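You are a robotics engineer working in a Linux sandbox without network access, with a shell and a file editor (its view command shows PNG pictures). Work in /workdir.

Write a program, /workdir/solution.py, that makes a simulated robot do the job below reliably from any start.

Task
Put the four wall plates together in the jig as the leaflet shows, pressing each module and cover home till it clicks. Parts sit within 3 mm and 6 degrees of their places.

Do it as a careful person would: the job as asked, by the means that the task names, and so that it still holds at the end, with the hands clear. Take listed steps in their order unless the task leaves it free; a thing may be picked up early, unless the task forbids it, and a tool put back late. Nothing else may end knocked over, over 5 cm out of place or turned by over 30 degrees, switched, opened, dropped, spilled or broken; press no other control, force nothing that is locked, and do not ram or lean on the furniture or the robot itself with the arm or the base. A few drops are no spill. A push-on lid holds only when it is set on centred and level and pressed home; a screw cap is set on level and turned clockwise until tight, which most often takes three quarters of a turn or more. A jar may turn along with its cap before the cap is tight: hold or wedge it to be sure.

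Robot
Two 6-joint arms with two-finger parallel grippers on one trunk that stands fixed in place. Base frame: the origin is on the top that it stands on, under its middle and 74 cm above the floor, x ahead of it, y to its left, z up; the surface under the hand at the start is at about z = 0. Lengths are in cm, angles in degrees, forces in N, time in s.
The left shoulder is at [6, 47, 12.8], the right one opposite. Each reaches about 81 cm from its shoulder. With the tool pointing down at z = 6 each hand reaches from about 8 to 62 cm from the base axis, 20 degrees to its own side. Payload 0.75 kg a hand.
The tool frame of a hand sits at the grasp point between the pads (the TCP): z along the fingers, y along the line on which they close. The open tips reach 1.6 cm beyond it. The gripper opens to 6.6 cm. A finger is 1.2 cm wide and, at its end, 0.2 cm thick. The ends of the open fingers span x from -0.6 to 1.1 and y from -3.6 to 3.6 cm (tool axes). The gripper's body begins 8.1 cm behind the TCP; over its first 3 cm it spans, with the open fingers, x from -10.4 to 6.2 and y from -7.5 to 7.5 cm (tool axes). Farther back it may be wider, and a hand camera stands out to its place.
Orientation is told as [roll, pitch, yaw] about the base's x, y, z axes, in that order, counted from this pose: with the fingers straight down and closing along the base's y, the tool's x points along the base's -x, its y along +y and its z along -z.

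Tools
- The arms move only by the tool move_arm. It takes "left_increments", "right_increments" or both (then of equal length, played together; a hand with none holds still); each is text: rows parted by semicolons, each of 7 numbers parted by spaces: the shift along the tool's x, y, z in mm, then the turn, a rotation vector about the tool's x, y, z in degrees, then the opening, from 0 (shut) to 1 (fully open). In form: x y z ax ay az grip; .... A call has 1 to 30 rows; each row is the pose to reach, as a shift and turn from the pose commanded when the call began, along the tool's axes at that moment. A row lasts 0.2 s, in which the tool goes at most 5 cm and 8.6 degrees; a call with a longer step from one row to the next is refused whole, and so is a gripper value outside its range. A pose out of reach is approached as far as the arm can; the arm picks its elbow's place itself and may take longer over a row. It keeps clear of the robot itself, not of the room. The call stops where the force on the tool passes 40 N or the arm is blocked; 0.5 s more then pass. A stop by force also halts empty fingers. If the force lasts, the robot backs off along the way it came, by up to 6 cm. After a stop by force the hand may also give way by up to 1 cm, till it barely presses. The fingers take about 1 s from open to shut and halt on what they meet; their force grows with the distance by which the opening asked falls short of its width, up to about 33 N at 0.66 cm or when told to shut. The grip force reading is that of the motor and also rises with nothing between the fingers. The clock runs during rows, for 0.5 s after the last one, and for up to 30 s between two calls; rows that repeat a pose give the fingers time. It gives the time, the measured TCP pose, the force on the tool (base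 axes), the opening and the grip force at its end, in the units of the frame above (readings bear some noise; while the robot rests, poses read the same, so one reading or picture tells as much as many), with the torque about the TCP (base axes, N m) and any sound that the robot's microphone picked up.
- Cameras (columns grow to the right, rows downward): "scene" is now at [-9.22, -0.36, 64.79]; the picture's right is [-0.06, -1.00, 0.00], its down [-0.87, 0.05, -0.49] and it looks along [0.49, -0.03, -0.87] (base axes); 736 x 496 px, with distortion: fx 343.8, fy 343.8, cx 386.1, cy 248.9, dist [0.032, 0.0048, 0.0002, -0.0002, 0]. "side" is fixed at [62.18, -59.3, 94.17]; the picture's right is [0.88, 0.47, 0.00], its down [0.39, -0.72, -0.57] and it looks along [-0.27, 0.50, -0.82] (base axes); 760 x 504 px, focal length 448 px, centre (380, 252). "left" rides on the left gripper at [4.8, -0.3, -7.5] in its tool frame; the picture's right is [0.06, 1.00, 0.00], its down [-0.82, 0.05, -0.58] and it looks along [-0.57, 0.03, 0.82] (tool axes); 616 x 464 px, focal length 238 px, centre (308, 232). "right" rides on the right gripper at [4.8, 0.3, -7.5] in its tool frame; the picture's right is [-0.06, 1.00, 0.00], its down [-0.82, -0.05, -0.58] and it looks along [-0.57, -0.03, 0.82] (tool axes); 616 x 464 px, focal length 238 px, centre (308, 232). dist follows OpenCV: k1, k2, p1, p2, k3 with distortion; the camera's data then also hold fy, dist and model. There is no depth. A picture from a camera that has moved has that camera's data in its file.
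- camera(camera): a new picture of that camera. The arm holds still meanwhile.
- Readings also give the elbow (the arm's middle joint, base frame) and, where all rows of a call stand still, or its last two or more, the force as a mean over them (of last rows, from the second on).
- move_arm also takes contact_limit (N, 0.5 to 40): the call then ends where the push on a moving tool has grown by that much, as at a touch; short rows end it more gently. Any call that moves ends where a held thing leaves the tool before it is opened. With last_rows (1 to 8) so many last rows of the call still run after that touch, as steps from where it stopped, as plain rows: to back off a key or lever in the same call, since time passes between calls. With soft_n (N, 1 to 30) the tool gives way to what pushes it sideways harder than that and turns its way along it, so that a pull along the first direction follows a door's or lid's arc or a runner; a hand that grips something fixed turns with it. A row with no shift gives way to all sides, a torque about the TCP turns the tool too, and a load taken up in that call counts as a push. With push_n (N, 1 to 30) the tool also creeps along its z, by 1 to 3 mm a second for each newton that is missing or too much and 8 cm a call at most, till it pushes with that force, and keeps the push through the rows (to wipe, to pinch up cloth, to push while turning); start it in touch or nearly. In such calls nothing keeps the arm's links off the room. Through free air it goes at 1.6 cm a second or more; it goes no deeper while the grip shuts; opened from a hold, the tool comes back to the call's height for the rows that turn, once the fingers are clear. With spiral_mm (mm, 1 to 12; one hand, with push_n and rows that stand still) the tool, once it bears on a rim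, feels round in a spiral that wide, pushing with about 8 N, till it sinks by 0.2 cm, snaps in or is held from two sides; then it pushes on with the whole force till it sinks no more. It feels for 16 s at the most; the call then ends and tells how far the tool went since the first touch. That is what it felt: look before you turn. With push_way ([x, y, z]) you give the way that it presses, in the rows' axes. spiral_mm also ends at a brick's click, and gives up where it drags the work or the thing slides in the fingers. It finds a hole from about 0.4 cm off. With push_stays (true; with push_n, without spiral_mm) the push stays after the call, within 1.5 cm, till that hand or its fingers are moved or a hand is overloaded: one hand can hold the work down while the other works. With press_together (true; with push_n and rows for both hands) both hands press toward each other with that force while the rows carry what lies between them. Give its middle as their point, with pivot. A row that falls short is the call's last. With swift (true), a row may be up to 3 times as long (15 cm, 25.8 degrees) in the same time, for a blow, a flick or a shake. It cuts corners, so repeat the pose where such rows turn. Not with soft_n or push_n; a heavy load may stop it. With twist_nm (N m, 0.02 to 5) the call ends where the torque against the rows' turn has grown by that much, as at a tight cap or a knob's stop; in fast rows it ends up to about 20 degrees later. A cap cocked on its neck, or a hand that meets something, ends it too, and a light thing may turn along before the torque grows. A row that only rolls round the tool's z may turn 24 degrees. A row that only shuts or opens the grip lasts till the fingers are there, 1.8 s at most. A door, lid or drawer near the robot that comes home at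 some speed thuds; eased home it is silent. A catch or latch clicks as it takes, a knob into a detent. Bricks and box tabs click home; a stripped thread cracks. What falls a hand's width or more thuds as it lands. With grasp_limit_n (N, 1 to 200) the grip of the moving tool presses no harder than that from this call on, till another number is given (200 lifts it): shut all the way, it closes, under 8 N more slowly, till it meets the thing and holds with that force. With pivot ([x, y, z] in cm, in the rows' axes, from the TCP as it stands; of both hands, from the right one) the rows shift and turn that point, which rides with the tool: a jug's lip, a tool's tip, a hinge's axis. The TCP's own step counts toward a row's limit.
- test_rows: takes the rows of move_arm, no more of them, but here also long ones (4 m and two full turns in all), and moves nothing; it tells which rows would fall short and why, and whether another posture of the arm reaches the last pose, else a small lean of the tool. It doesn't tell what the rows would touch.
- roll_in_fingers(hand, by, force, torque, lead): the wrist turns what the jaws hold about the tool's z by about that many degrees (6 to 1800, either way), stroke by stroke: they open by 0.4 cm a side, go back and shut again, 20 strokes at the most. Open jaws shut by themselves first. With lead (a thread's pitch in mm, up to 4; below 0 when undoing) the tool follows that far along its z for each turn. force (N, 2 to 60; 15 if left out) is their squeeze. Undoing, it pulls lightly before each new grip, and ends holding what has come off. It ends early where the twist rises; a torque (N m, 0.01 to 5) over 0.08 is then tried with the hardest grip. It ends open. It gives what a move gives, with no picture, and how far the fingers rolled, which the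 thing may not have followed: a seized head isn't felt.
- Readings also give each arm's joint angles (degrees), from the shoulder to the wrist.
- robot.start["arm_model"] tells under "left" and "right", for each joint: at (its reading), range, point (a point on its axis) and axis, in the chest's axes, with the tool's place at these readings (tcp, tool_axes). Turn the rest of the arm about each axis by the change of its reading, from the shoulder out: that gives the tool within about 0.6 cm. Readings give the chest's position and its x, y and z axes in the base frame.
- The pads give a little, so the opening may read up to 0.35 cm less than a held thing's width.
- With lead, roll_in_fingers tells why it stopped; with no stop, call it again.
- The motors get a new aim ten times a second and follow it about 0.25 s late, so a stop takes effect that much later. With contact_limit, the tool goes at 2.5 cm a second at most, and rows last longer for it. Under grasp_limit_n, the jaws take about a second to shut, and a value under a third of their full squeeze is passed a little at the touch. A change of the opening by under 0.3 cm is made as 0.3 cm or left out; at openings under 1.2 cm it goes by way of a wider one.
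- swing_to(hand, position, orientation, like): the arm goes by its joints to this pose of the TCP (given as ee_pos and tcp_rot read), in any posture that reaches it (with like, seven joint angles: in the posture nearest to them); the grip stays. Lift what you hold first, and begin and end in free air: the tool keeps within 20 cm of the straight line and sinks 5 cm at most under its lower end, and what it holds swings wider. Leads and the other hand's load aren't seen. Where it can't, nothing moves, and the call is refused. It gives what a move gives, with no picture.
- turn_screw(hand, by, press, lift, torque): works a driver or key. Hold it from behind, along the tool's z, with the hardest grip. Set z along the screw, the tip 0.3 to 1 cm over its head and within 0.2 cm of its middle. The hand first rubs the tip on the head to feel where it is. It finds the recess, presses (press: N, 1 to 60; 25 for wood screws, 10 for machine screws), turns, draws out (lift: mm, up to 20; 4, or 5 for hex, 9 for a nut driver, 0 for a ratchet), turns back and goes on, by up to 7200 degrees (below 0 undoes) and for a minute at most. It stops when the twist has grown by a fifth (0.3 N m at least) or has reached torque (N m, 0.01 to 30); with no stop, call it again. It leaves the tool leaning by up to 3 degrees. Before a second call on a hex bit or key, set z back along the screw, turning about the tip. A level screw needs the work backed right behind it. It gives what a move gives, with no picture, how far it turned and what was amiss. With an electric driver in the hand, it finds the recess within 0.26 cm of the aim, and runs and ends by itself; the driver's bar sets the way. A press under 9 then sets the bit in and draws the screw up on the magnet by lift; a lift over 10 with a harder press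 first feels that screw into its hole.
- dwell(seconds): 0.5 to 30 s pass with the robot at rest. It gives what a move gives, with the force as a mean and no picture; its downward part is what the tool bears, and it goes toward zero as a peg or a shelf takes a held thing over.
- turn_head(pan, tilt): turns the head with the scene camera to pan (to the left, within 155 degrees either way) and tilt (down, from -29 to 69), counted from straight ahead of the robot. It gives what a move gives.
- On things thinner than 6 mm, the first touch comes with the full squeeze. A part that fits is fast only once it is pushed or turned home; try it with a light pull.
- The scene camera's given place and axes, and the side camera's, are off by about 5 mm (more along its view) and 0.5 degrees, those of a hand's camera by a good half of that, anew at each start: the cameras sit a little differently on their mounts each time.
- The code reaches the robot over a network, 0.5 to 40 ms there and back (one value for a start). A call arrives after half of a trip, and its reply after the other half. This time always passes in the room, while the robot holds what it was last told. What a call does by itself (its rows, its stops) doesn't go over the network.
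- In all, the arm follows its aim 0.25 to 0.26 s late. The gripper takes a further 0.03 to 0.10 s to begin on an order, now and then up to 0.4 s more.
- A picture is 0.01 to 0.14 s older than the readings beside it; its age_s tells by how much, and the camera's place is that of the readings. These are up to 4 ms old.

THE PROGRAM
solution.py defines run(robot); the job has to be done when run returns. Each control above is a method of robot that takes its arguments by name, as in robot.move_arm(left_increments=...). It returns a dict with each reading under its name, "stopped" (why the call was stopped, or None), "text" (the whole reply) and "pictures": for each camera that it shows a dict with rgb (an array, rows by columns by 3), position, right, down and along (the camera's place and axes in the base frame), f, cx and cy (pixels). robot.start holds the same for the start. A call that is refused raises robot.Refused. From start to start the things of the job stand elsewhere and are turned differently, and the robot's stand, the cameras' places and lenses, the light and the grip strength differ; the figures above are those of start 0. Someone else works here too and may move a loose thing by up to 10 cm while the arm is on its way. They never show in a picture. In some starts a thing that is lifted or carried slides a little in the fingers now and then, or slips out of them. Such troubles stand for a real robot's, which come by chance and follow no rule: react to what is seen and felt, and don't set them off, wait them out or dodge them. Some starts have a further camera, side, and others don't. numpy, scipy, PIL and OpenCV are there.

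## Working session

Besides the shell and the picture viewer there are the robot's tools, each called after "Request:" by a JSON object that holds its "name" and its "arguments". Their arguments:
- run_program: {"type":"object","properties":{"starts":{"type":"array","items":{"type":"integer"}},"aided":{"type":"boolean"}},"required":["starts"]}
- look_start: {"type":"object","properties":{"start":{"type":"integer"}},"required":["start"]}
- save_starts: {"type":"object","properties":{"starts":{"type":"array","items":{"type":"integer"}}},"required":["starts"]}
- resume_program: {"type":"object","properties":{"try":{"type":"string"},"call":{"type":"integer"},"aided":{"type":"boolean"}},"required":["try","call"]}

Start 0 reads:
t: 0.0
left_ee_pos: [38.71, 41.13, 26.11]
left_tcp_rot: [0.1, 1.1, -0.1]
left_wrist_force: [-0.2, 0.2, 0.3]
left_ft_torque: [0.01, 0.01, 0.01]
left_width: 6.6
left_grasp_force: 0.1
left_joint angles: [10.1, -4.2, 0.0, 88.6, 0.1, 96.7, 10.0]
left_elbow: [9.72, 46.31, 43.2]
right_ee_pos: [28.71, -0.16, 21.27]
right_tcp_rot: [-1.2, 0.7, 0.5]
right_wrist_force: [0.6, 1.4, 0.1]
right_ft_torque: [-0.01, -0.04, -0.03]
right_width: 6.6
right_grasp_force: 0.0
right_joint angles: [64.1, 40.9, 0.0, 30.3, 0.1, 110.2, 63.6]
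right_elbow: [16.49, -25.3, 31.61]
chest position: [-0.01, 0.0, 12.8]
chest axes: [[1.0, -0.0004, 0.0], [0.0004, 1.0, 0.0], [0.0, 0.0, 1.0]]
head pan, tilt: [-3.1, 60.5]
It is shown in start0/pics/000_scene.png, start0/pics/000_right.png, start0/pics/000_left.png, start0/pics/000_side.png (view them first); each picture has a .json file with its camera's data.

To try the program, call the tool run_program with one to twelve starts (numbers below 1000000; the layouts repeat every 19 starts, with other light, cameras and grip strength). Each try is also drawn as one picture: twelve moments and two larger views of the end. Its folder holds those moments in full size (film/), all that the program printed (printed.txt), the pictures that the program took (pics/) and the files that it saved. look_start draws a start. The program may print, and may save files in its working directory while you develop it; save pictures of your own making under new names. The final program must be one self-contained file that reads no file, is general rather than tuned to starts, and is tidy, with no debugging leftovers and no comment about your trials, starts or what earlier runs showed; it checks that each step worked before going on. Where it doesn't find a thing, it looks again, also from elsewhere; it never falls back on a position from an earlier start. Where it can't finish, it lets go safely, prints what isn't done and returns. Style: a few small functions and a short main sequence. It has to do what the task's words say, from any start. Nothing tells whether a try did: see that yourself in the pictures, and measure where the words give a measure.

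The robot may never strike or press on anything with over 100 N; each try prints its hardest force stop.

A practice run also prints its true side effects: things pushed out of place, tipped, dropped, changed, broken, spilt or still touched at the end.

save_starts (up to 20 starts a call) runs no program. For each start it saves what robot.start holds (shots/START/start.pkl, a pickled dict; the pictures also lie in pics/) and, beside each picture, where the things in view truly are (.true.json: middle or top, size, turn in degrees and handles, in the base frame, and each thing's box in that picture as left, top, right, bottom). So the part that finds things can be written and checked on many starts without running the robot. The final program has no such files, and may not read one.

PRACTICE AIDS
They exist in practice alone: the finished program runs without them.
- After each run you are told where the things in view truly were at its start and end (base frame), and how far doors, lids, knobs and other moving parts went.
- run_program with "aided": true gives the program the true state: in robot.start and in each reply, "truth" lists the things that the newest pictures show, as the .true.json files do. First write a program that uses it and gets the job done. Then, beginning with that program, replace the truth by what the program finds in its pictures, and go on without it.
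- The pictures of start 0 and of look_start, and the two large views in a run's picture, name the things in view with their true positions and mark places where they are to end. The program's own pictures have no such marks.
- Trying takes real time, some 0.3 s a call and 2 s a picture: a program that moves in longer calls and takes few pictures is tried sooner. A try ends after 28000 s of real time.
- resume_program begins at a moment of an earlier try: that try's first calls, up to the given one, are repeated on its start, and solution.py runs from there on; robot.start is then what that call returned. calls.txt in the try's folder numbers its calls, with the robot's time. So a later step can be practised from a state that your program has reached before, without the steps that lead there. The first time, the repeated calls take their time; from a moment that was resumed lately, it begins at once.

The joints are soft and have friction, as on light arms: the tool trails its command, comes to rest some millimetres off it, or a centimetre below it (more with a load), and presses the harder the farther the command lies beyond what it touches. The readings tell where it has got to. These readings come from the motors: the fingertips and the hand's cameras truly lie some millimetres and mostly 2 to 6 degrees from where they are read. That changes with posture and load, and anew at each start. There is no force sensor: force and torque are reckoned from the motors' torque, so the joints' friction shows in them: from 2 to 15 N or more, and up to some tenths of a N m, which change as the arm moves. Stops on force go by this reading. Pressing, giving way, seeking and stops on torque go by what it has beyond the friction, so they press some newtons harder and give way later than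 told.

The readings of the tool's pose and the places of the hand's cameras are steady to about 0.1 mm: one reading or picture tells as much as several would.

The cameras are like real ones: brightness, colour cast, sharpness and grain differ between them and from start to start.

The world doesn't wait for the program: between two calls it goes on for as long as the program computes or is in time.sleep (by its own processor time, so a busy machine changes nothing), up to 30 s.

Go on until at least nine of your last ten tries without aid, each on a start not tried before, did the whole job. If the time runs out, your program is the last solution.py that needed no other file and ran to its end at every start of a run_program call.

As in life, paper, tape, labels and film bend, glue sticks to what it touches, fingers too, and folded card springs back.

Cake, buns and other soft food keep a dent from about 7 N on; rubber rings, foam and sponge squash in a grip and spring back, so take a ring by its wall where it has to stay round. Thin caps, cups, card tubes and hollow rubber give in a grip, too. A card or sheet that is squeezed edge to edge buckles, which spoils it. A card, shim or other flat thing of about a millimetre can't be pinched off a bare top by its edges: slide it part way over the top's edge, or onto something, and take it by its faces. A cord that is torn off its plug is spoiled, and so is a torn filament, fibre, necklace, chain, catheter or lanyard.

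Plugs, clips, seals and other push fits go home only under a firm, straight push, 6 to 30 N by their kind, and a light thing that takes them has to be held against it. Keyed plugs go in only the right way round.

```bash
cd /workdir; ls -laR . | head -60; cat start0/pics/*.json; nproc; free -g; python3 -V; python3 -c "import cv2, numpy, scipy; print(cv2.__version__, numpy.__version__, scipy.__version__)"; pip list 2>/dev/null
```

```text
.:
total 16
drwxr-xr-x  4 agent agent 4096 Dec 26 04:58 .
drwxr-xr-x 22 root  root  4096 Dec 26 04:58 ..
drwxr-xr-x  2 agent agent 4096 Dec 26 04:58 pics
drwxr-xr-x  3 agent agent 4096 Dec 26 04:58 start0

./pics:
total 8
drwxr-xr-x 2 agent agent 4096 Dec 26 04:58 .
drwxr-xr-x 4 agent agent 4096 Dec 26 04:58 ..

./start0:
total 12
drwxr-xr-x 3 agent agent 4096 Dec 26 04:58 .
drwxr-xr-x 4 agent agent 4096 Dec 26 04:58 ..
drwxr-xr-x 2 agent agent 4096 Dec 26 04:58 pics

./start0/pics:
total 1860
drwxr-xr-x 2 agent agent   4096 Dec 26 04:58 .
drwxr-xr-x 3 agent agent   4096 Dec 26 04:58 ..
-rw-r--r-- 1 agent agent    193 Jan  1  1970 000_left.json
-rw-r--r-- 1 agent agent 382354 Jan  1  1970 000_left.png
-rw-r--r-- 1 agent agent    193 Jan  1  1970 000_right.json
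-rw-r--r-- 1 agent agent 471425 Jan  1  1970 000_right.png
-rw-r--r-- 1 agent agent    271 Jan  1  1970 000_scene.json
-rw-r--r-- 1 agent agent 447791 Jan  1  1970 000_scene.png
-rw-r--r-- 1 agent agent    194 Jan  1  1970 000_side.json
-rw-r--r-- 1 agent agent 569132 Jan  1  1970 000_side.png
{"position": [34.16, 40.86, 33.73], "right": [-0.0589, 0.9982, 0.003], "down": [0.827, 0.0472, 0.5602], "along": [0.5591, 0.0354, -0.8283], "f": 238.5, "cx": 308.0, "cy": 232.0, "age_s": 0.098}{"position": [23.95, 0.32, 28.9], "right": [0.0502, 0.9985, -0.022], "down": [0.8236, -0.0289, 0.5665], "along": [0.565, -0.0465, -0.8237], "f": 238.5, "cx": 308.0, "cy": 232.0, "age_s": 0.078}{"position": [-9.22, -0.36, 64.79], "right": [-0.0552, -0.9985, 0.0], "down": [-0.8688, 0.048, -0.4929], "along": [0.4921, -0.0272, -0.8701], "f": 343.8, "cx": 386.1, "cy": 248.9, "fy": 343.8, "dist": [0.032, 0.0048, 0.0002, -0.0002, 0], "model": "radial", "age_s": 0.08}{"position": [62.18, -59.3, 94.17], "right": [0.8815, 0.4721, 0.0], "down": [0.3877, -0.7239, -0.5707], "along": [-0.2694, 0.5031, -0.8212], "f": 447.9, "cx": 380.0, "cy": 252.0, "age_s": 0.082}2
               total        used        free      shared  buff/cache   available
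Mem:               3           0           3           0           0           3
Swap:              0           0           0
Python 3.13.15
4.12.0 2.3.5 1.16.1
```

View /workdir/start0/pics/000_scene.png

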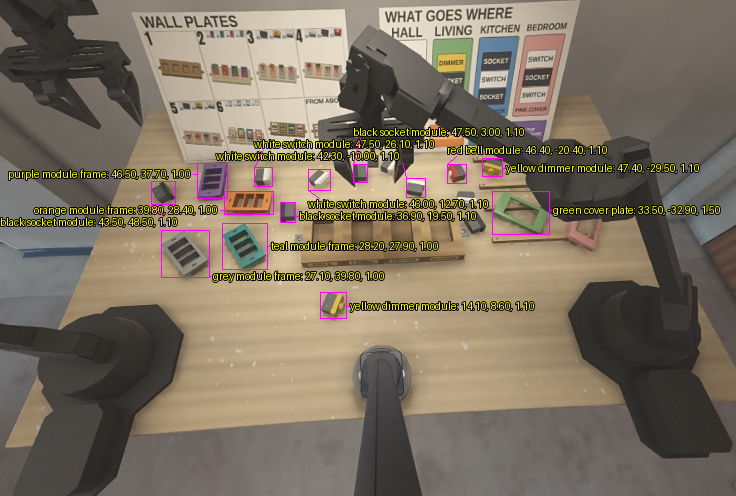

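View /workdir/start0/pics/000_right.png

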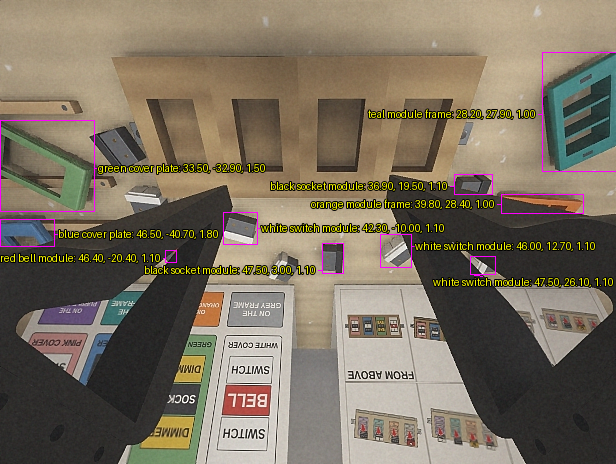

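View /workdir/start0/pics/000_left.png

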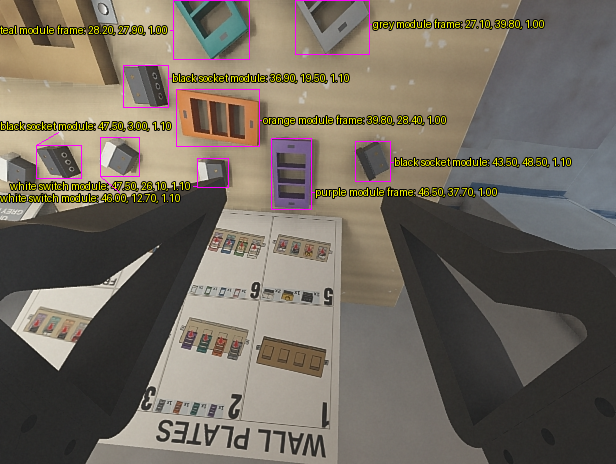

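View /workdir/start0/pics/000_side.png

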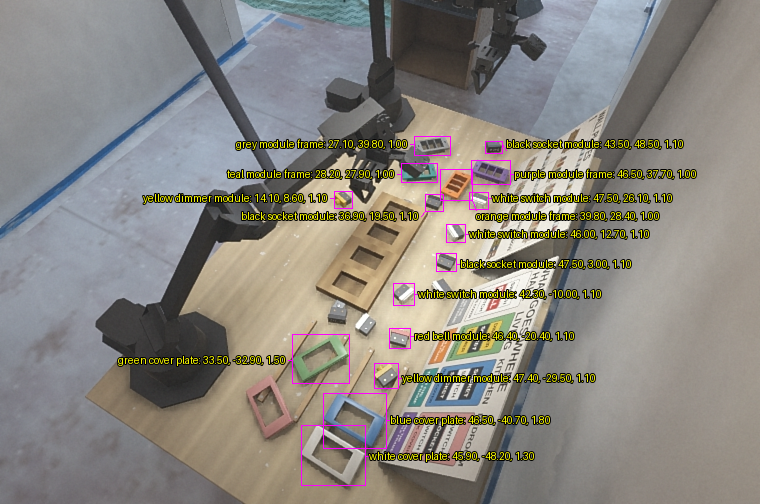

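Request:
{"name": "save_starts", "arguments": {"starts": [0,1,2,3,4,5,6,7,8,9,10,11,12,13,14,15,16,17,18]}}

```text
shots/0: start.pkl, pics/000_scene.true.json, pics/000_right.true.json, pics/000_left.true.json, pics/000_side.true.json
shots/1: start.pkl, pics/000_scene.true.json, pics/000_right.true.json, pics/000_left.true.json, pics/000_side.true.json
shots/2: start.pkl, pics/000_scene.true.json, pics/000_right.true.json, pics/000_left.true.json, pics/000_side.true.json
shots/3: start.pkl, pics/000_scene.true.json, pics/000_right.true.json, pics/000_left.true.json, pics/000_side.true.json
shots/4: start.pkl, pics/000_scene.true.json, pics/000_right.true.json, pics/000_left.true.json, pics/000_side.true.json
shots/5: start.pkl, pics/000_scene.true.json, pics/000_right.true.json, pics/000_left.true.json, pics/000_side.true.json
shots/6: start.pkl, pics/000_scene.true.json, pics/000_right.true.json, pics/000_left.true.json, pics/000_side.true.json
shots/7: start.pkl, pics/000_scene.true.json, pics/000_right.true.json, pics/000_left.true.json, pics/000_side.true.json
shots/8: start.pkl, pics/000_scene.true.json, pics/000_right.true.json, pics/000_left.true.json, pics/000_side.true.json
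shots/9: start.pkl, pics/000_scene.true.json, pics/000_right.true.json, pics/000_left.true.json, pics/000_side.true.json
shots/10: start.pkl, pics/000_scene.true.json, pics/000_right.true.json, pics/000_left.true.json, pics/000_side.true.json
shots/11: start.pkl, pics/000_scene.true.json, pics/000_right.true.json, pics/000_left.true.json, pics/000_side.true.json
shots/12: start.pkl, pics/000_scene.true.json, pics/000_right.true.json, pics/000_left.true.json, pics/000_side.true.json
shots/13: start.pkl, pics/000_scene.true.json, pics/000_right.true.json, pics/000_left.true.json, pics/000_side.true.json
shots/14: start.pkl, pics/000_scene.true.json, pics/000_right.true.json, pics/000_left.true.json, pics/000_side.true.json
shots/15: start.pkl, pics/000_scene.true.json, pics/000_right.true.json, pics/000_left.true.json, pics/000_side.true.json
shots/16: start.pkl, pics/000_scene.true.json, pics/000_right.true.json, pics/000_left.true.json, pics/000_side.true.json
shots/17: start.pkl, pics/000_scene.true.json, pics/000_right.true.json, pics/000_left.true.json, pics/000_side.true.json
shots/18: start.pkl, pics/000_scene.true.json, pics/000_right.true.json, pics/000_left.true.json, pics/000_side.true.json
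```

View /workdir/tmp/a.png

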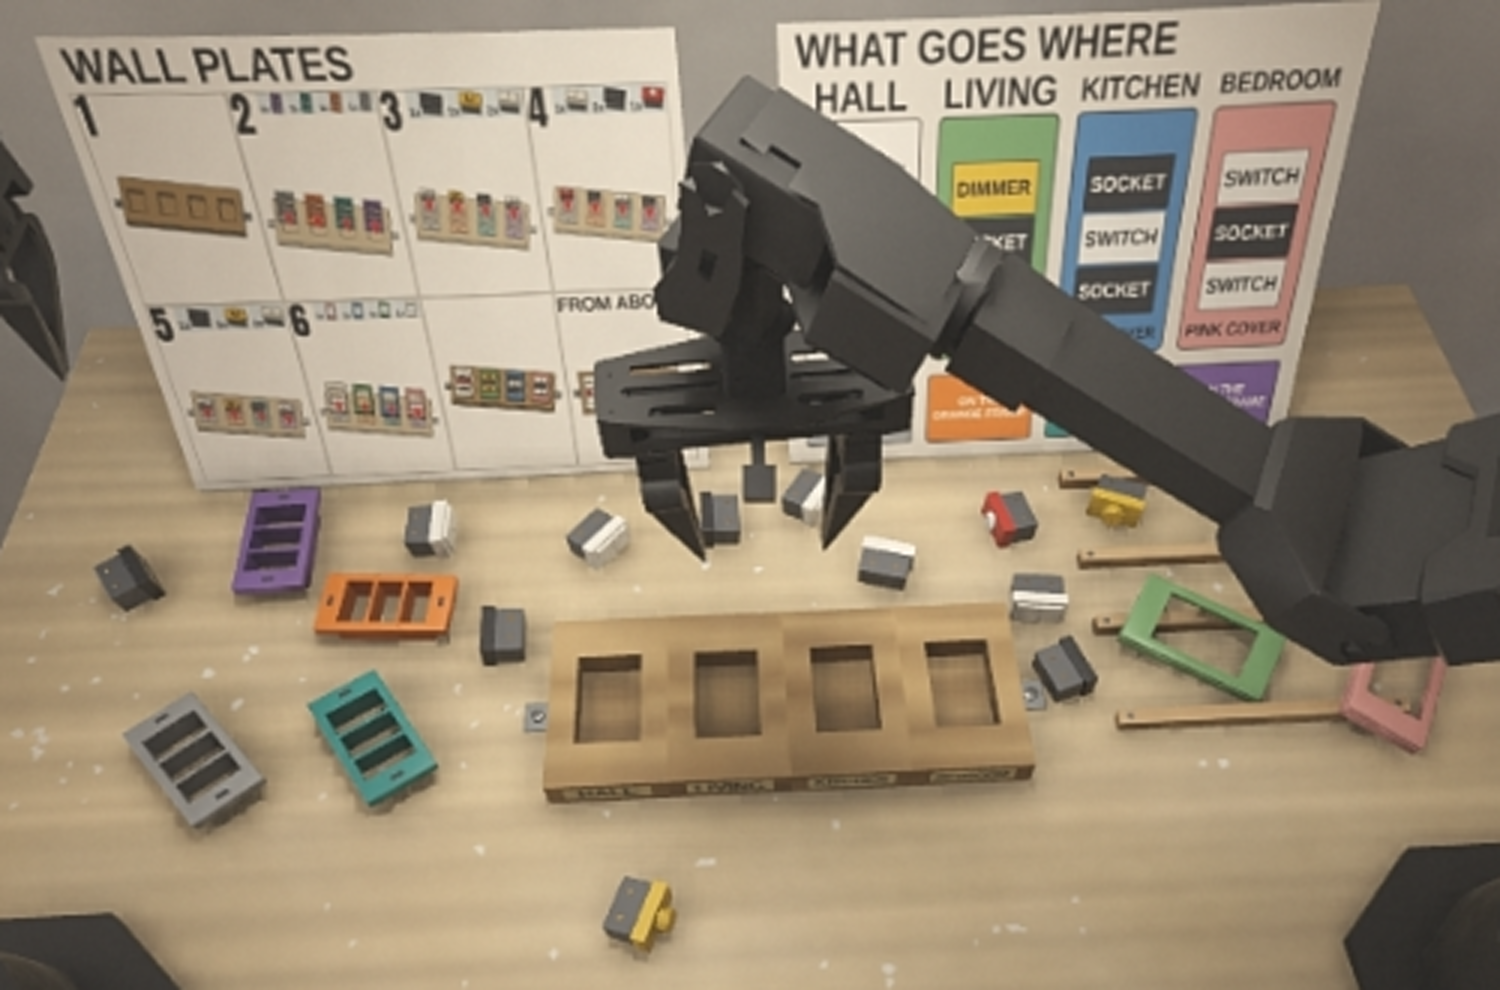

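View /workdir/tmp/b.png

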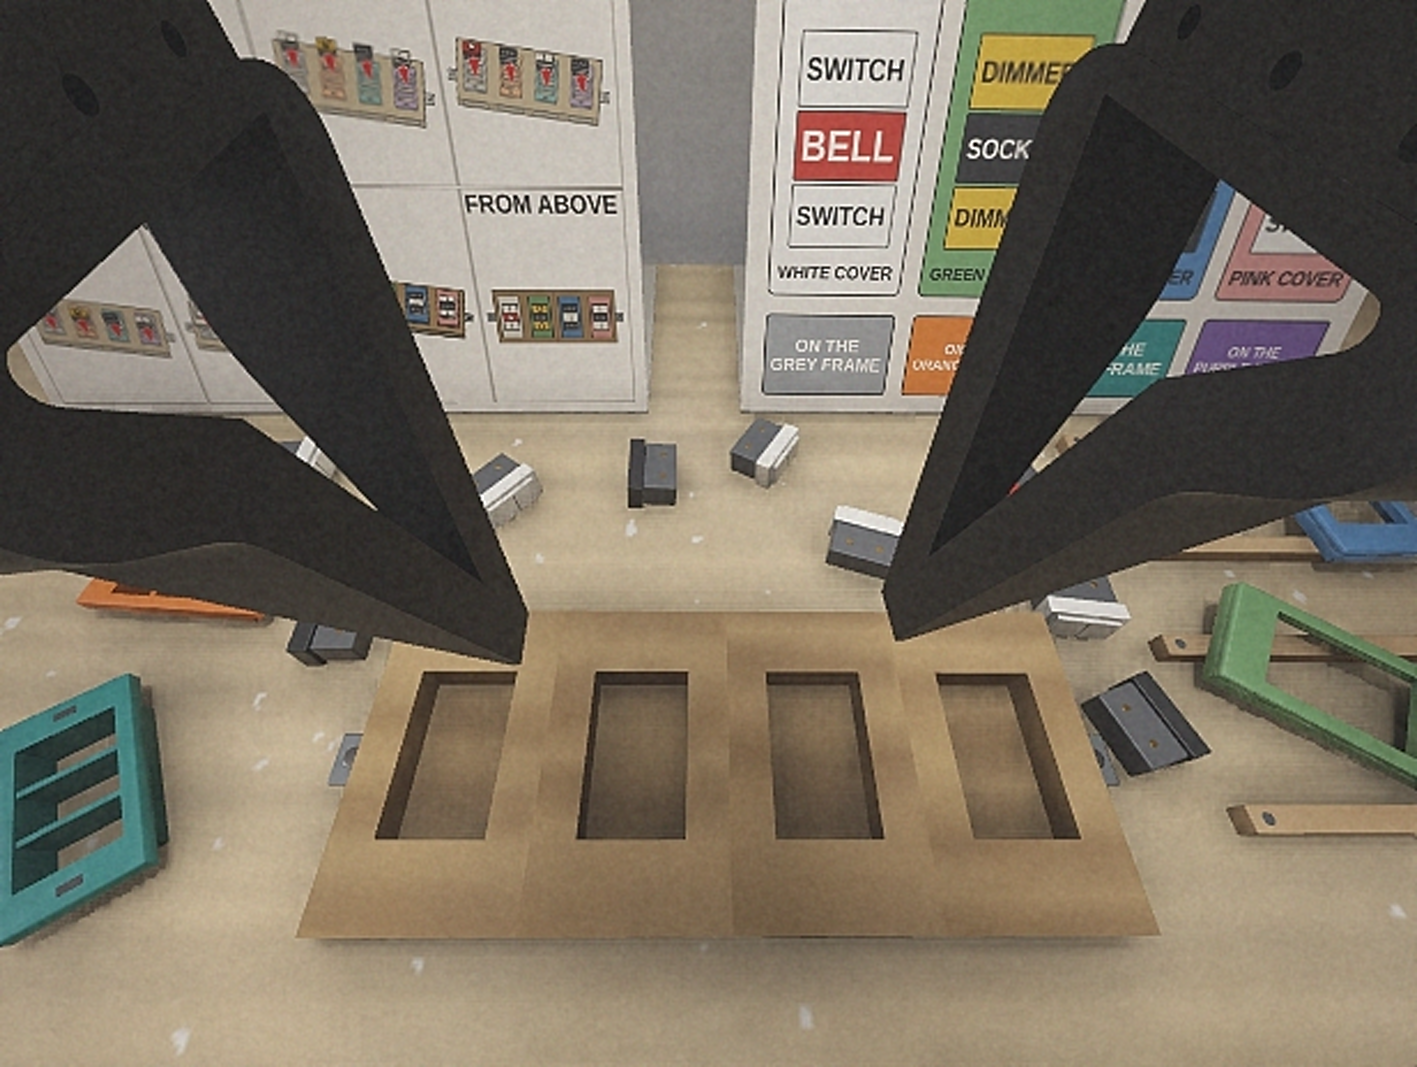

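View /workdir/tmp/c.png

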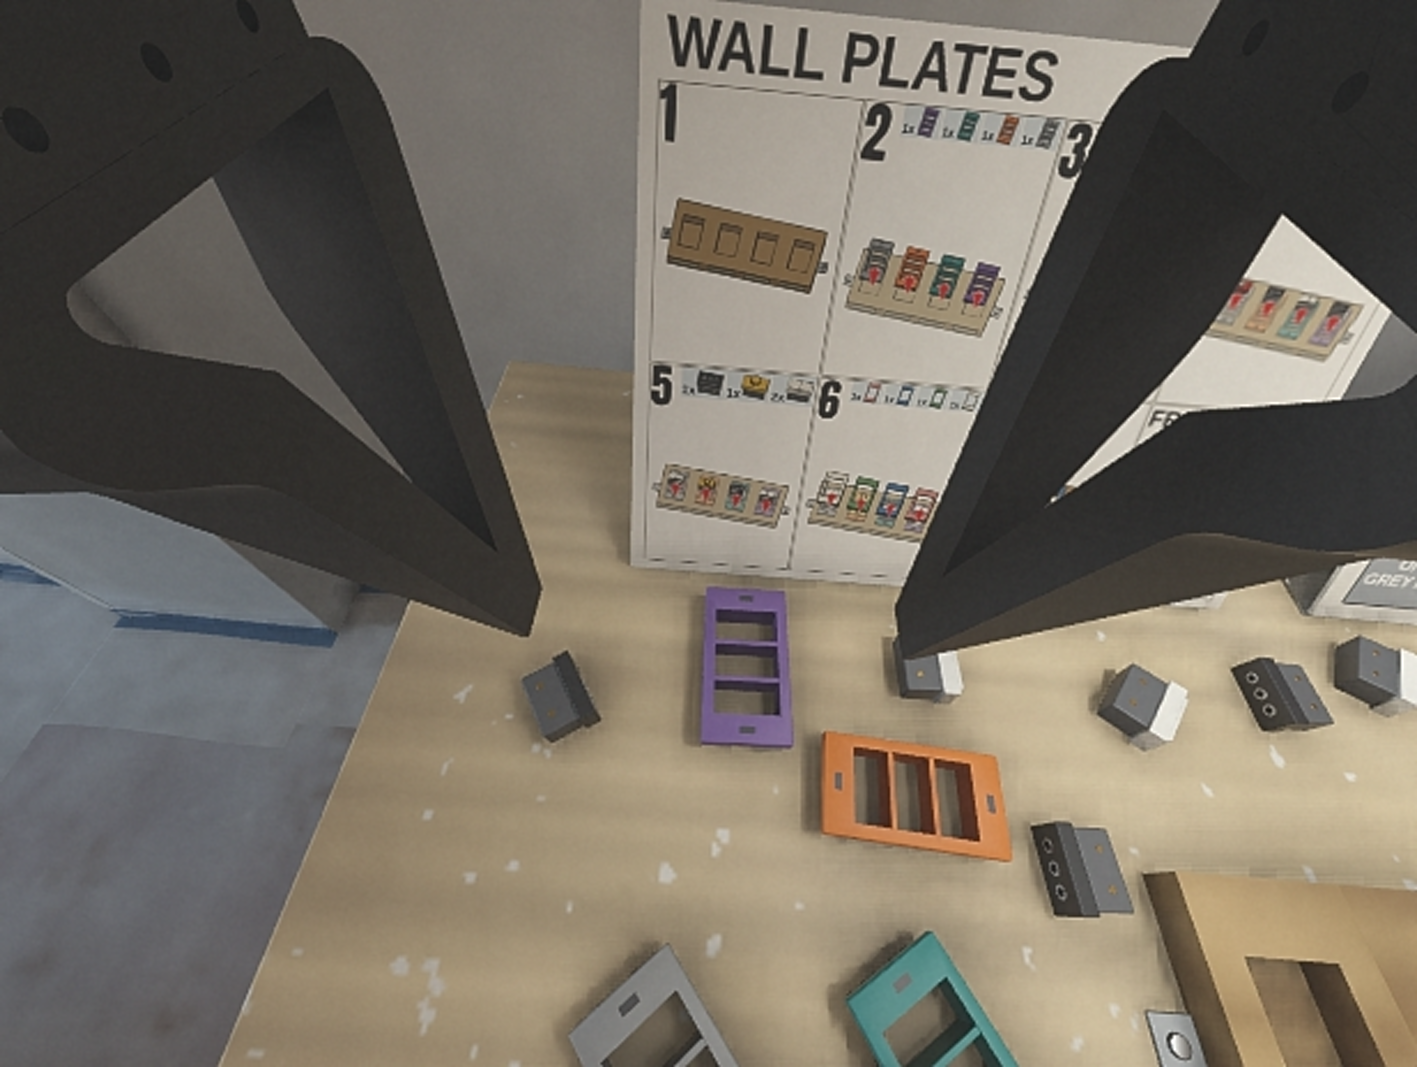

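View /workdir/tmp/d.png

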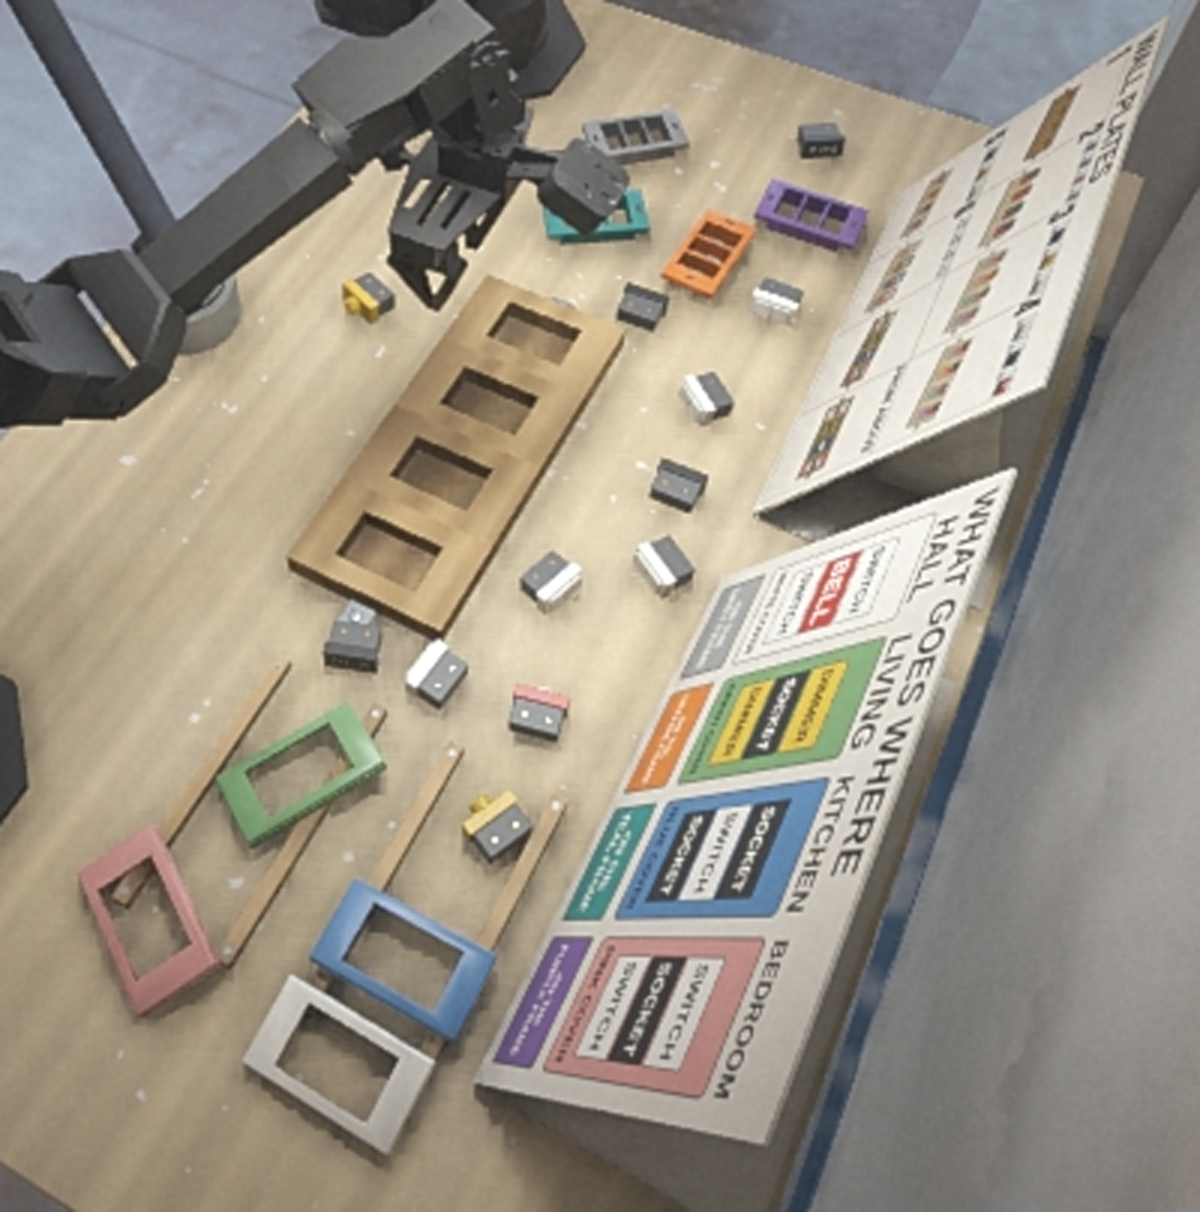

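```bash
cd /workdir; python3 - <<'E'
import cv2,numpy as np
for g in range(0,19,6):
    ims=[]
    for s in range(g,g+6):
        if s>18: ims.append(np.zeros((400,700,3),np.uint8)); continue
        im=cv2.imread(f'shots/{s}/pics/000_scene.png')
        print(s,im.shape)
        im=im[:400,20:720].copy()
        im=cv2.resize(im,(700,400))
        cv2.putText(im,str(s),(5,390),0,1,(0,0,255),2)
        ims.append(im)
    cv2.imwrite(f'tmp/g{g}.png',np.vstack([np.hstack(ims[i:i+2]) for i in (0,2,4)]))
E
python3 - <<'E'
import json,glob
for s in range(19):
    d={}
    for f in glob.glob(f'/workdir/shots/{s}/pics/*.true.json'):
        for t in json.load(open(f))['things']:
            d[(t['name'],tuple(t['centre']))]=t
    print('--',s,len(d))
    if s<4:
      for k in sorted(d): t=d[k]; print('  ',t['name'],t['centre'],t['yaw'],t['tilt'],t['size'], [kk for kk in t if kk not in('name','centre','yaw','tilt','size','box','foot_top_z')])
E
```

```text
0 (496, 736, 3)
1 (496, 736, 3)
2 (496, 736, 3)
3 (496, 736, 3)
4 (496, 736, 3)
5 (496, 736, 3)
6 (496, 736, 3)
7 (496, 736, 3)
8 (496, 736, 3)
9 (496, 736, 3)
10 (496, 736, 3)
11 (496, 736, 3)
12 (496, 736, 3)
13 (496, 736, 3)
14 (496, 736, 3)
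15 (496, 736, 3)
16 (496, 736, 3)
17 (496, 736, 3)
18 (496, 736, 3)
-- 0 16
   black socket module [36.9, 19.5, 1.1] -178.0 85 [4.2, 2.2, 3.1] []
   black socket module [43.5, 48.5, 1.1] 34.0 85 [4.2, 2.2, 3.1] []
   black socket module [47.5, 3.0, 1.1] -178.0 85 [4.2, 2.2, 3.1] []
   blue cover plate [46.5, -40.7, 1.8] -90.0 0 [6.0, 11.0, 1.2] []
   green cover plate [33.5, -32.9, 1.5] 148.0 10 [6.0, 11.0, 1.2] []
   grey module frame [27.1, 39.8, 1.0] 131.0 0 [5.2, 9.8, 2.0] []
   orange module frame [39.8, 28.4, 1.0] 176.0 0 [5.2, 9.8, 2.0] []
   purple module frame [46.5, 37.7, 1.0] -88.0 0 [5.2, 9.8, 2.0] []
   red bell module [46.4, -20.4, 1.1] -168.0 85 [4.2, 2.2, 3.4] []
   teal module frame [28.2, 27.9, 1.0] -57.0 0 [5.2, 9.8, 2.0] []
   white cover plate [45.9, -48.2, 1.3] -91.0 12 [6.0, 11.0, 1.2] []
   white switch module [42.3, -10.0, 1.1] 72.0 85 [4.2, 2.2, 3.4] []
   white switch module [46.0, 12.7, 1.1] -39.0 85 [4.2, 2.2, 3.4] []
   white switch module [47.5, 26.1, 1.1] 1.0 85 [4.2, 2.2, 3.4] []
   yellow dimmer module [14.1, 8.6, 1.1] -21.0 85 [4.2, 2.2, 4.0] []
   yellow dimmer module [47.4, -29.5, 1.1] -115.0 85 [4.2, 2.2, 4.0] []
-- 1 16
   black socket module [38.6, -27.0, 1.1] 33.0 85 [4.2, 2.2, 3.1] []
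   black socket module [43.6, 15.5, 1.1] -4.0 85 [4.2, 2.2, 3.1] []
   black socket module [49.7, 41.3, 1.1] 17.0 85 [4.2, 2.2, 3.1] []
   blue cover plate [46.5, -45.7, 1.8] -90.0 0 [6.0, 11.0, 1.2] []
   green cover plate [13.9, -26.3, 0.6] -94.0 0 [6.0, 11.0, 1.2] []
   grey module frame [20.1, 25.5, 1.0] -1.0 0 [5.2, 9.8, 2.0] []
   orange module frame [46.5, 23.5, 1.0] -92.0 0 [5.2, 9.8, 2.0] []
   purple module frame [35.0, 37.4, 1.0] -10.0 0 [5.2, 9.8, 2.0] []
   red bell module [43.6, 2.1, 1.1] -26.0 85 [4.2, 2.2, 3.4] []
   teal module frame [31.5, 27.1, 1.0] -95.0 0 [5.2, 9.8, 2.0] []
   white cover plate [41.8, -37.2, 1.8] -90.0 0 [6.0, 11.0, 1.2] []
   white switch module [17.1, 8.2, 1.1] -169.0 85 [4.2, 2.2, 3.4] []
   white switch module [32.2, 16.2, 1.1] -137.0 85 [4.2, 2.2, 3.4] []
   white switch module [44.7, 8.7, 1.1] -147.0 85 [4.2, 2.2, 3.4] []
   yellow dimmer module [25.5, -28.4, 1.1] -124.0 85 [4.2, 2.2, 4.0] []
   yellow dimmer module [45.0, -10.1, 1.1] -90.0 85 [4.2, 2.2, 4.0] []
-- 2 16
   black socket module [37.2, 36.2, 1.1] 24.0 85 [4.2, 2.2, 3.1] []
   black socket module [39.6, -3.9, 1.1] -157.0 85 [4.2, 2.2, 3.1] []
   black socket module [40.6, -12.3, 1.1] -38.0 85 [4.2, 2.2, 3.1] []
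   blue cover plate [42.8, -47.0, 1.8] -38.0 0 [6.0, 11.0, 1.2] []
   green cover plate [31.5, -36.5, 1.8] -90.0 0 [6.0, 11.0, 1.2] []
   grey module frame [27.7, 34.2, 1.0] 63.0 0 [5.2, 9.8, 2.0] []
   orange module frame [44.7, 24.9, 1.0] 13.0 0 [5.2, 9.8, 2.0] []
   purple module frame [47.4, 42.3, 1.0] 80.0 0 [5.2, 9.8, 2.0] []
   red bell module [17.0, -22.9, 1.1] 50.0 85 [4.2, 2.2, 3.4] []
   teal module frame [21.6, 23.0, 1.0] 78.0 0 [5.2, 9.8, 2.0] []
   white cover plate [46.3, -34.4, 1.8] -90.0 0 [6.0, 11.0, 1.2] []
   white switch module [16.6, 12.7, 1.1] -169.0 85 [4.2, 2.2, 3.4] []
   white switch module [41.8, 14.8, 1.1] 102.0 85 [4.2, 2.2, 3.4] []
   white switch module [47.4, -26.3, 1.1] -143.0 85 [4.2, 2.2, 3.4] []
   yellow dimmer module [30.2, -28.4, 1.1] -11.0 85 [4.2, 2.2, 4.0] []
   yellow dimmer module [36.1, -26.2, 1.1] 83.0 85 [4.2, 2.2, 4.0] []
-- 3 16
   black socket module [25.5, 28.7, 1.1] 49.0 85 [4.2, 2.2, 3.1] []
   black socket module [25.6, 40.0, 1.1] 25.0 85 [4.2, 2.2, 3.1] []
   black socket module [39.1, 51.9, 1.1] -118.0 85 [4.2, 2.2, 3.1] []
   blue cover plate [39.1, -44.1, 1.2] 157.0 7 [6.0, 11.0, 1.2] []
   green cover plate [17.8, -18.2, 0.6] 116.0 0 [6.0, 11.0, 1.2] []
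   grey module frame [23.6, 51.9, 1.0] 150.0 0 [5.2, 9.8, 2.0] []
   orange module frame [41.1, 33.5, 1.0] -1.0 0 [5.2, 9.8, 2.0] []
   purple module frame [47.2, 50.4, 1.0] -162.0 0 [5.2, 9.8, 2.0] []
   red bell module [30.4, -31.4, 1.1] -128.0 85 [4.2, 2.2, 3.4] []
   teal module frame [14.2, 30.2, 1.0] -7.0 0 [5.2, 9.8, 2.0] []
   white cover plate [46.5, -26.5, 1.8] -90.0 0 [6.0, 11.0, 1.2] []
   white switch module [32.4, 27.3, 1.1] -3.0 85 [4.2, 2.2, 3.4] []
   white switch module [47.1, 22.4, 1.1] 69.0 85 [4.2, 2.2, 3.4] []
   white switch module [48.6, 15.2, 1.1] -25.0 85 [4.2, 2.2, 3.4] []
   yellow dimmer module [43.0, -2.8, 1.1] 105.0 85 [4.2, 2.2, 4.0] []
   yellow dimmer module [49.2, 1.9, 1.1] 3.0 85 [4.2, 2.2, 4.0] []
-- 4 16
-- 5 16
-- 6 16
-- 7 16
-- 8 16
-- 9 16
-- 10 16
-- 11 16
-- 12 16
-- 13 16
-- 14 16
-- 15 16
-- 16 16
-- 17 16
-- 18 16
```

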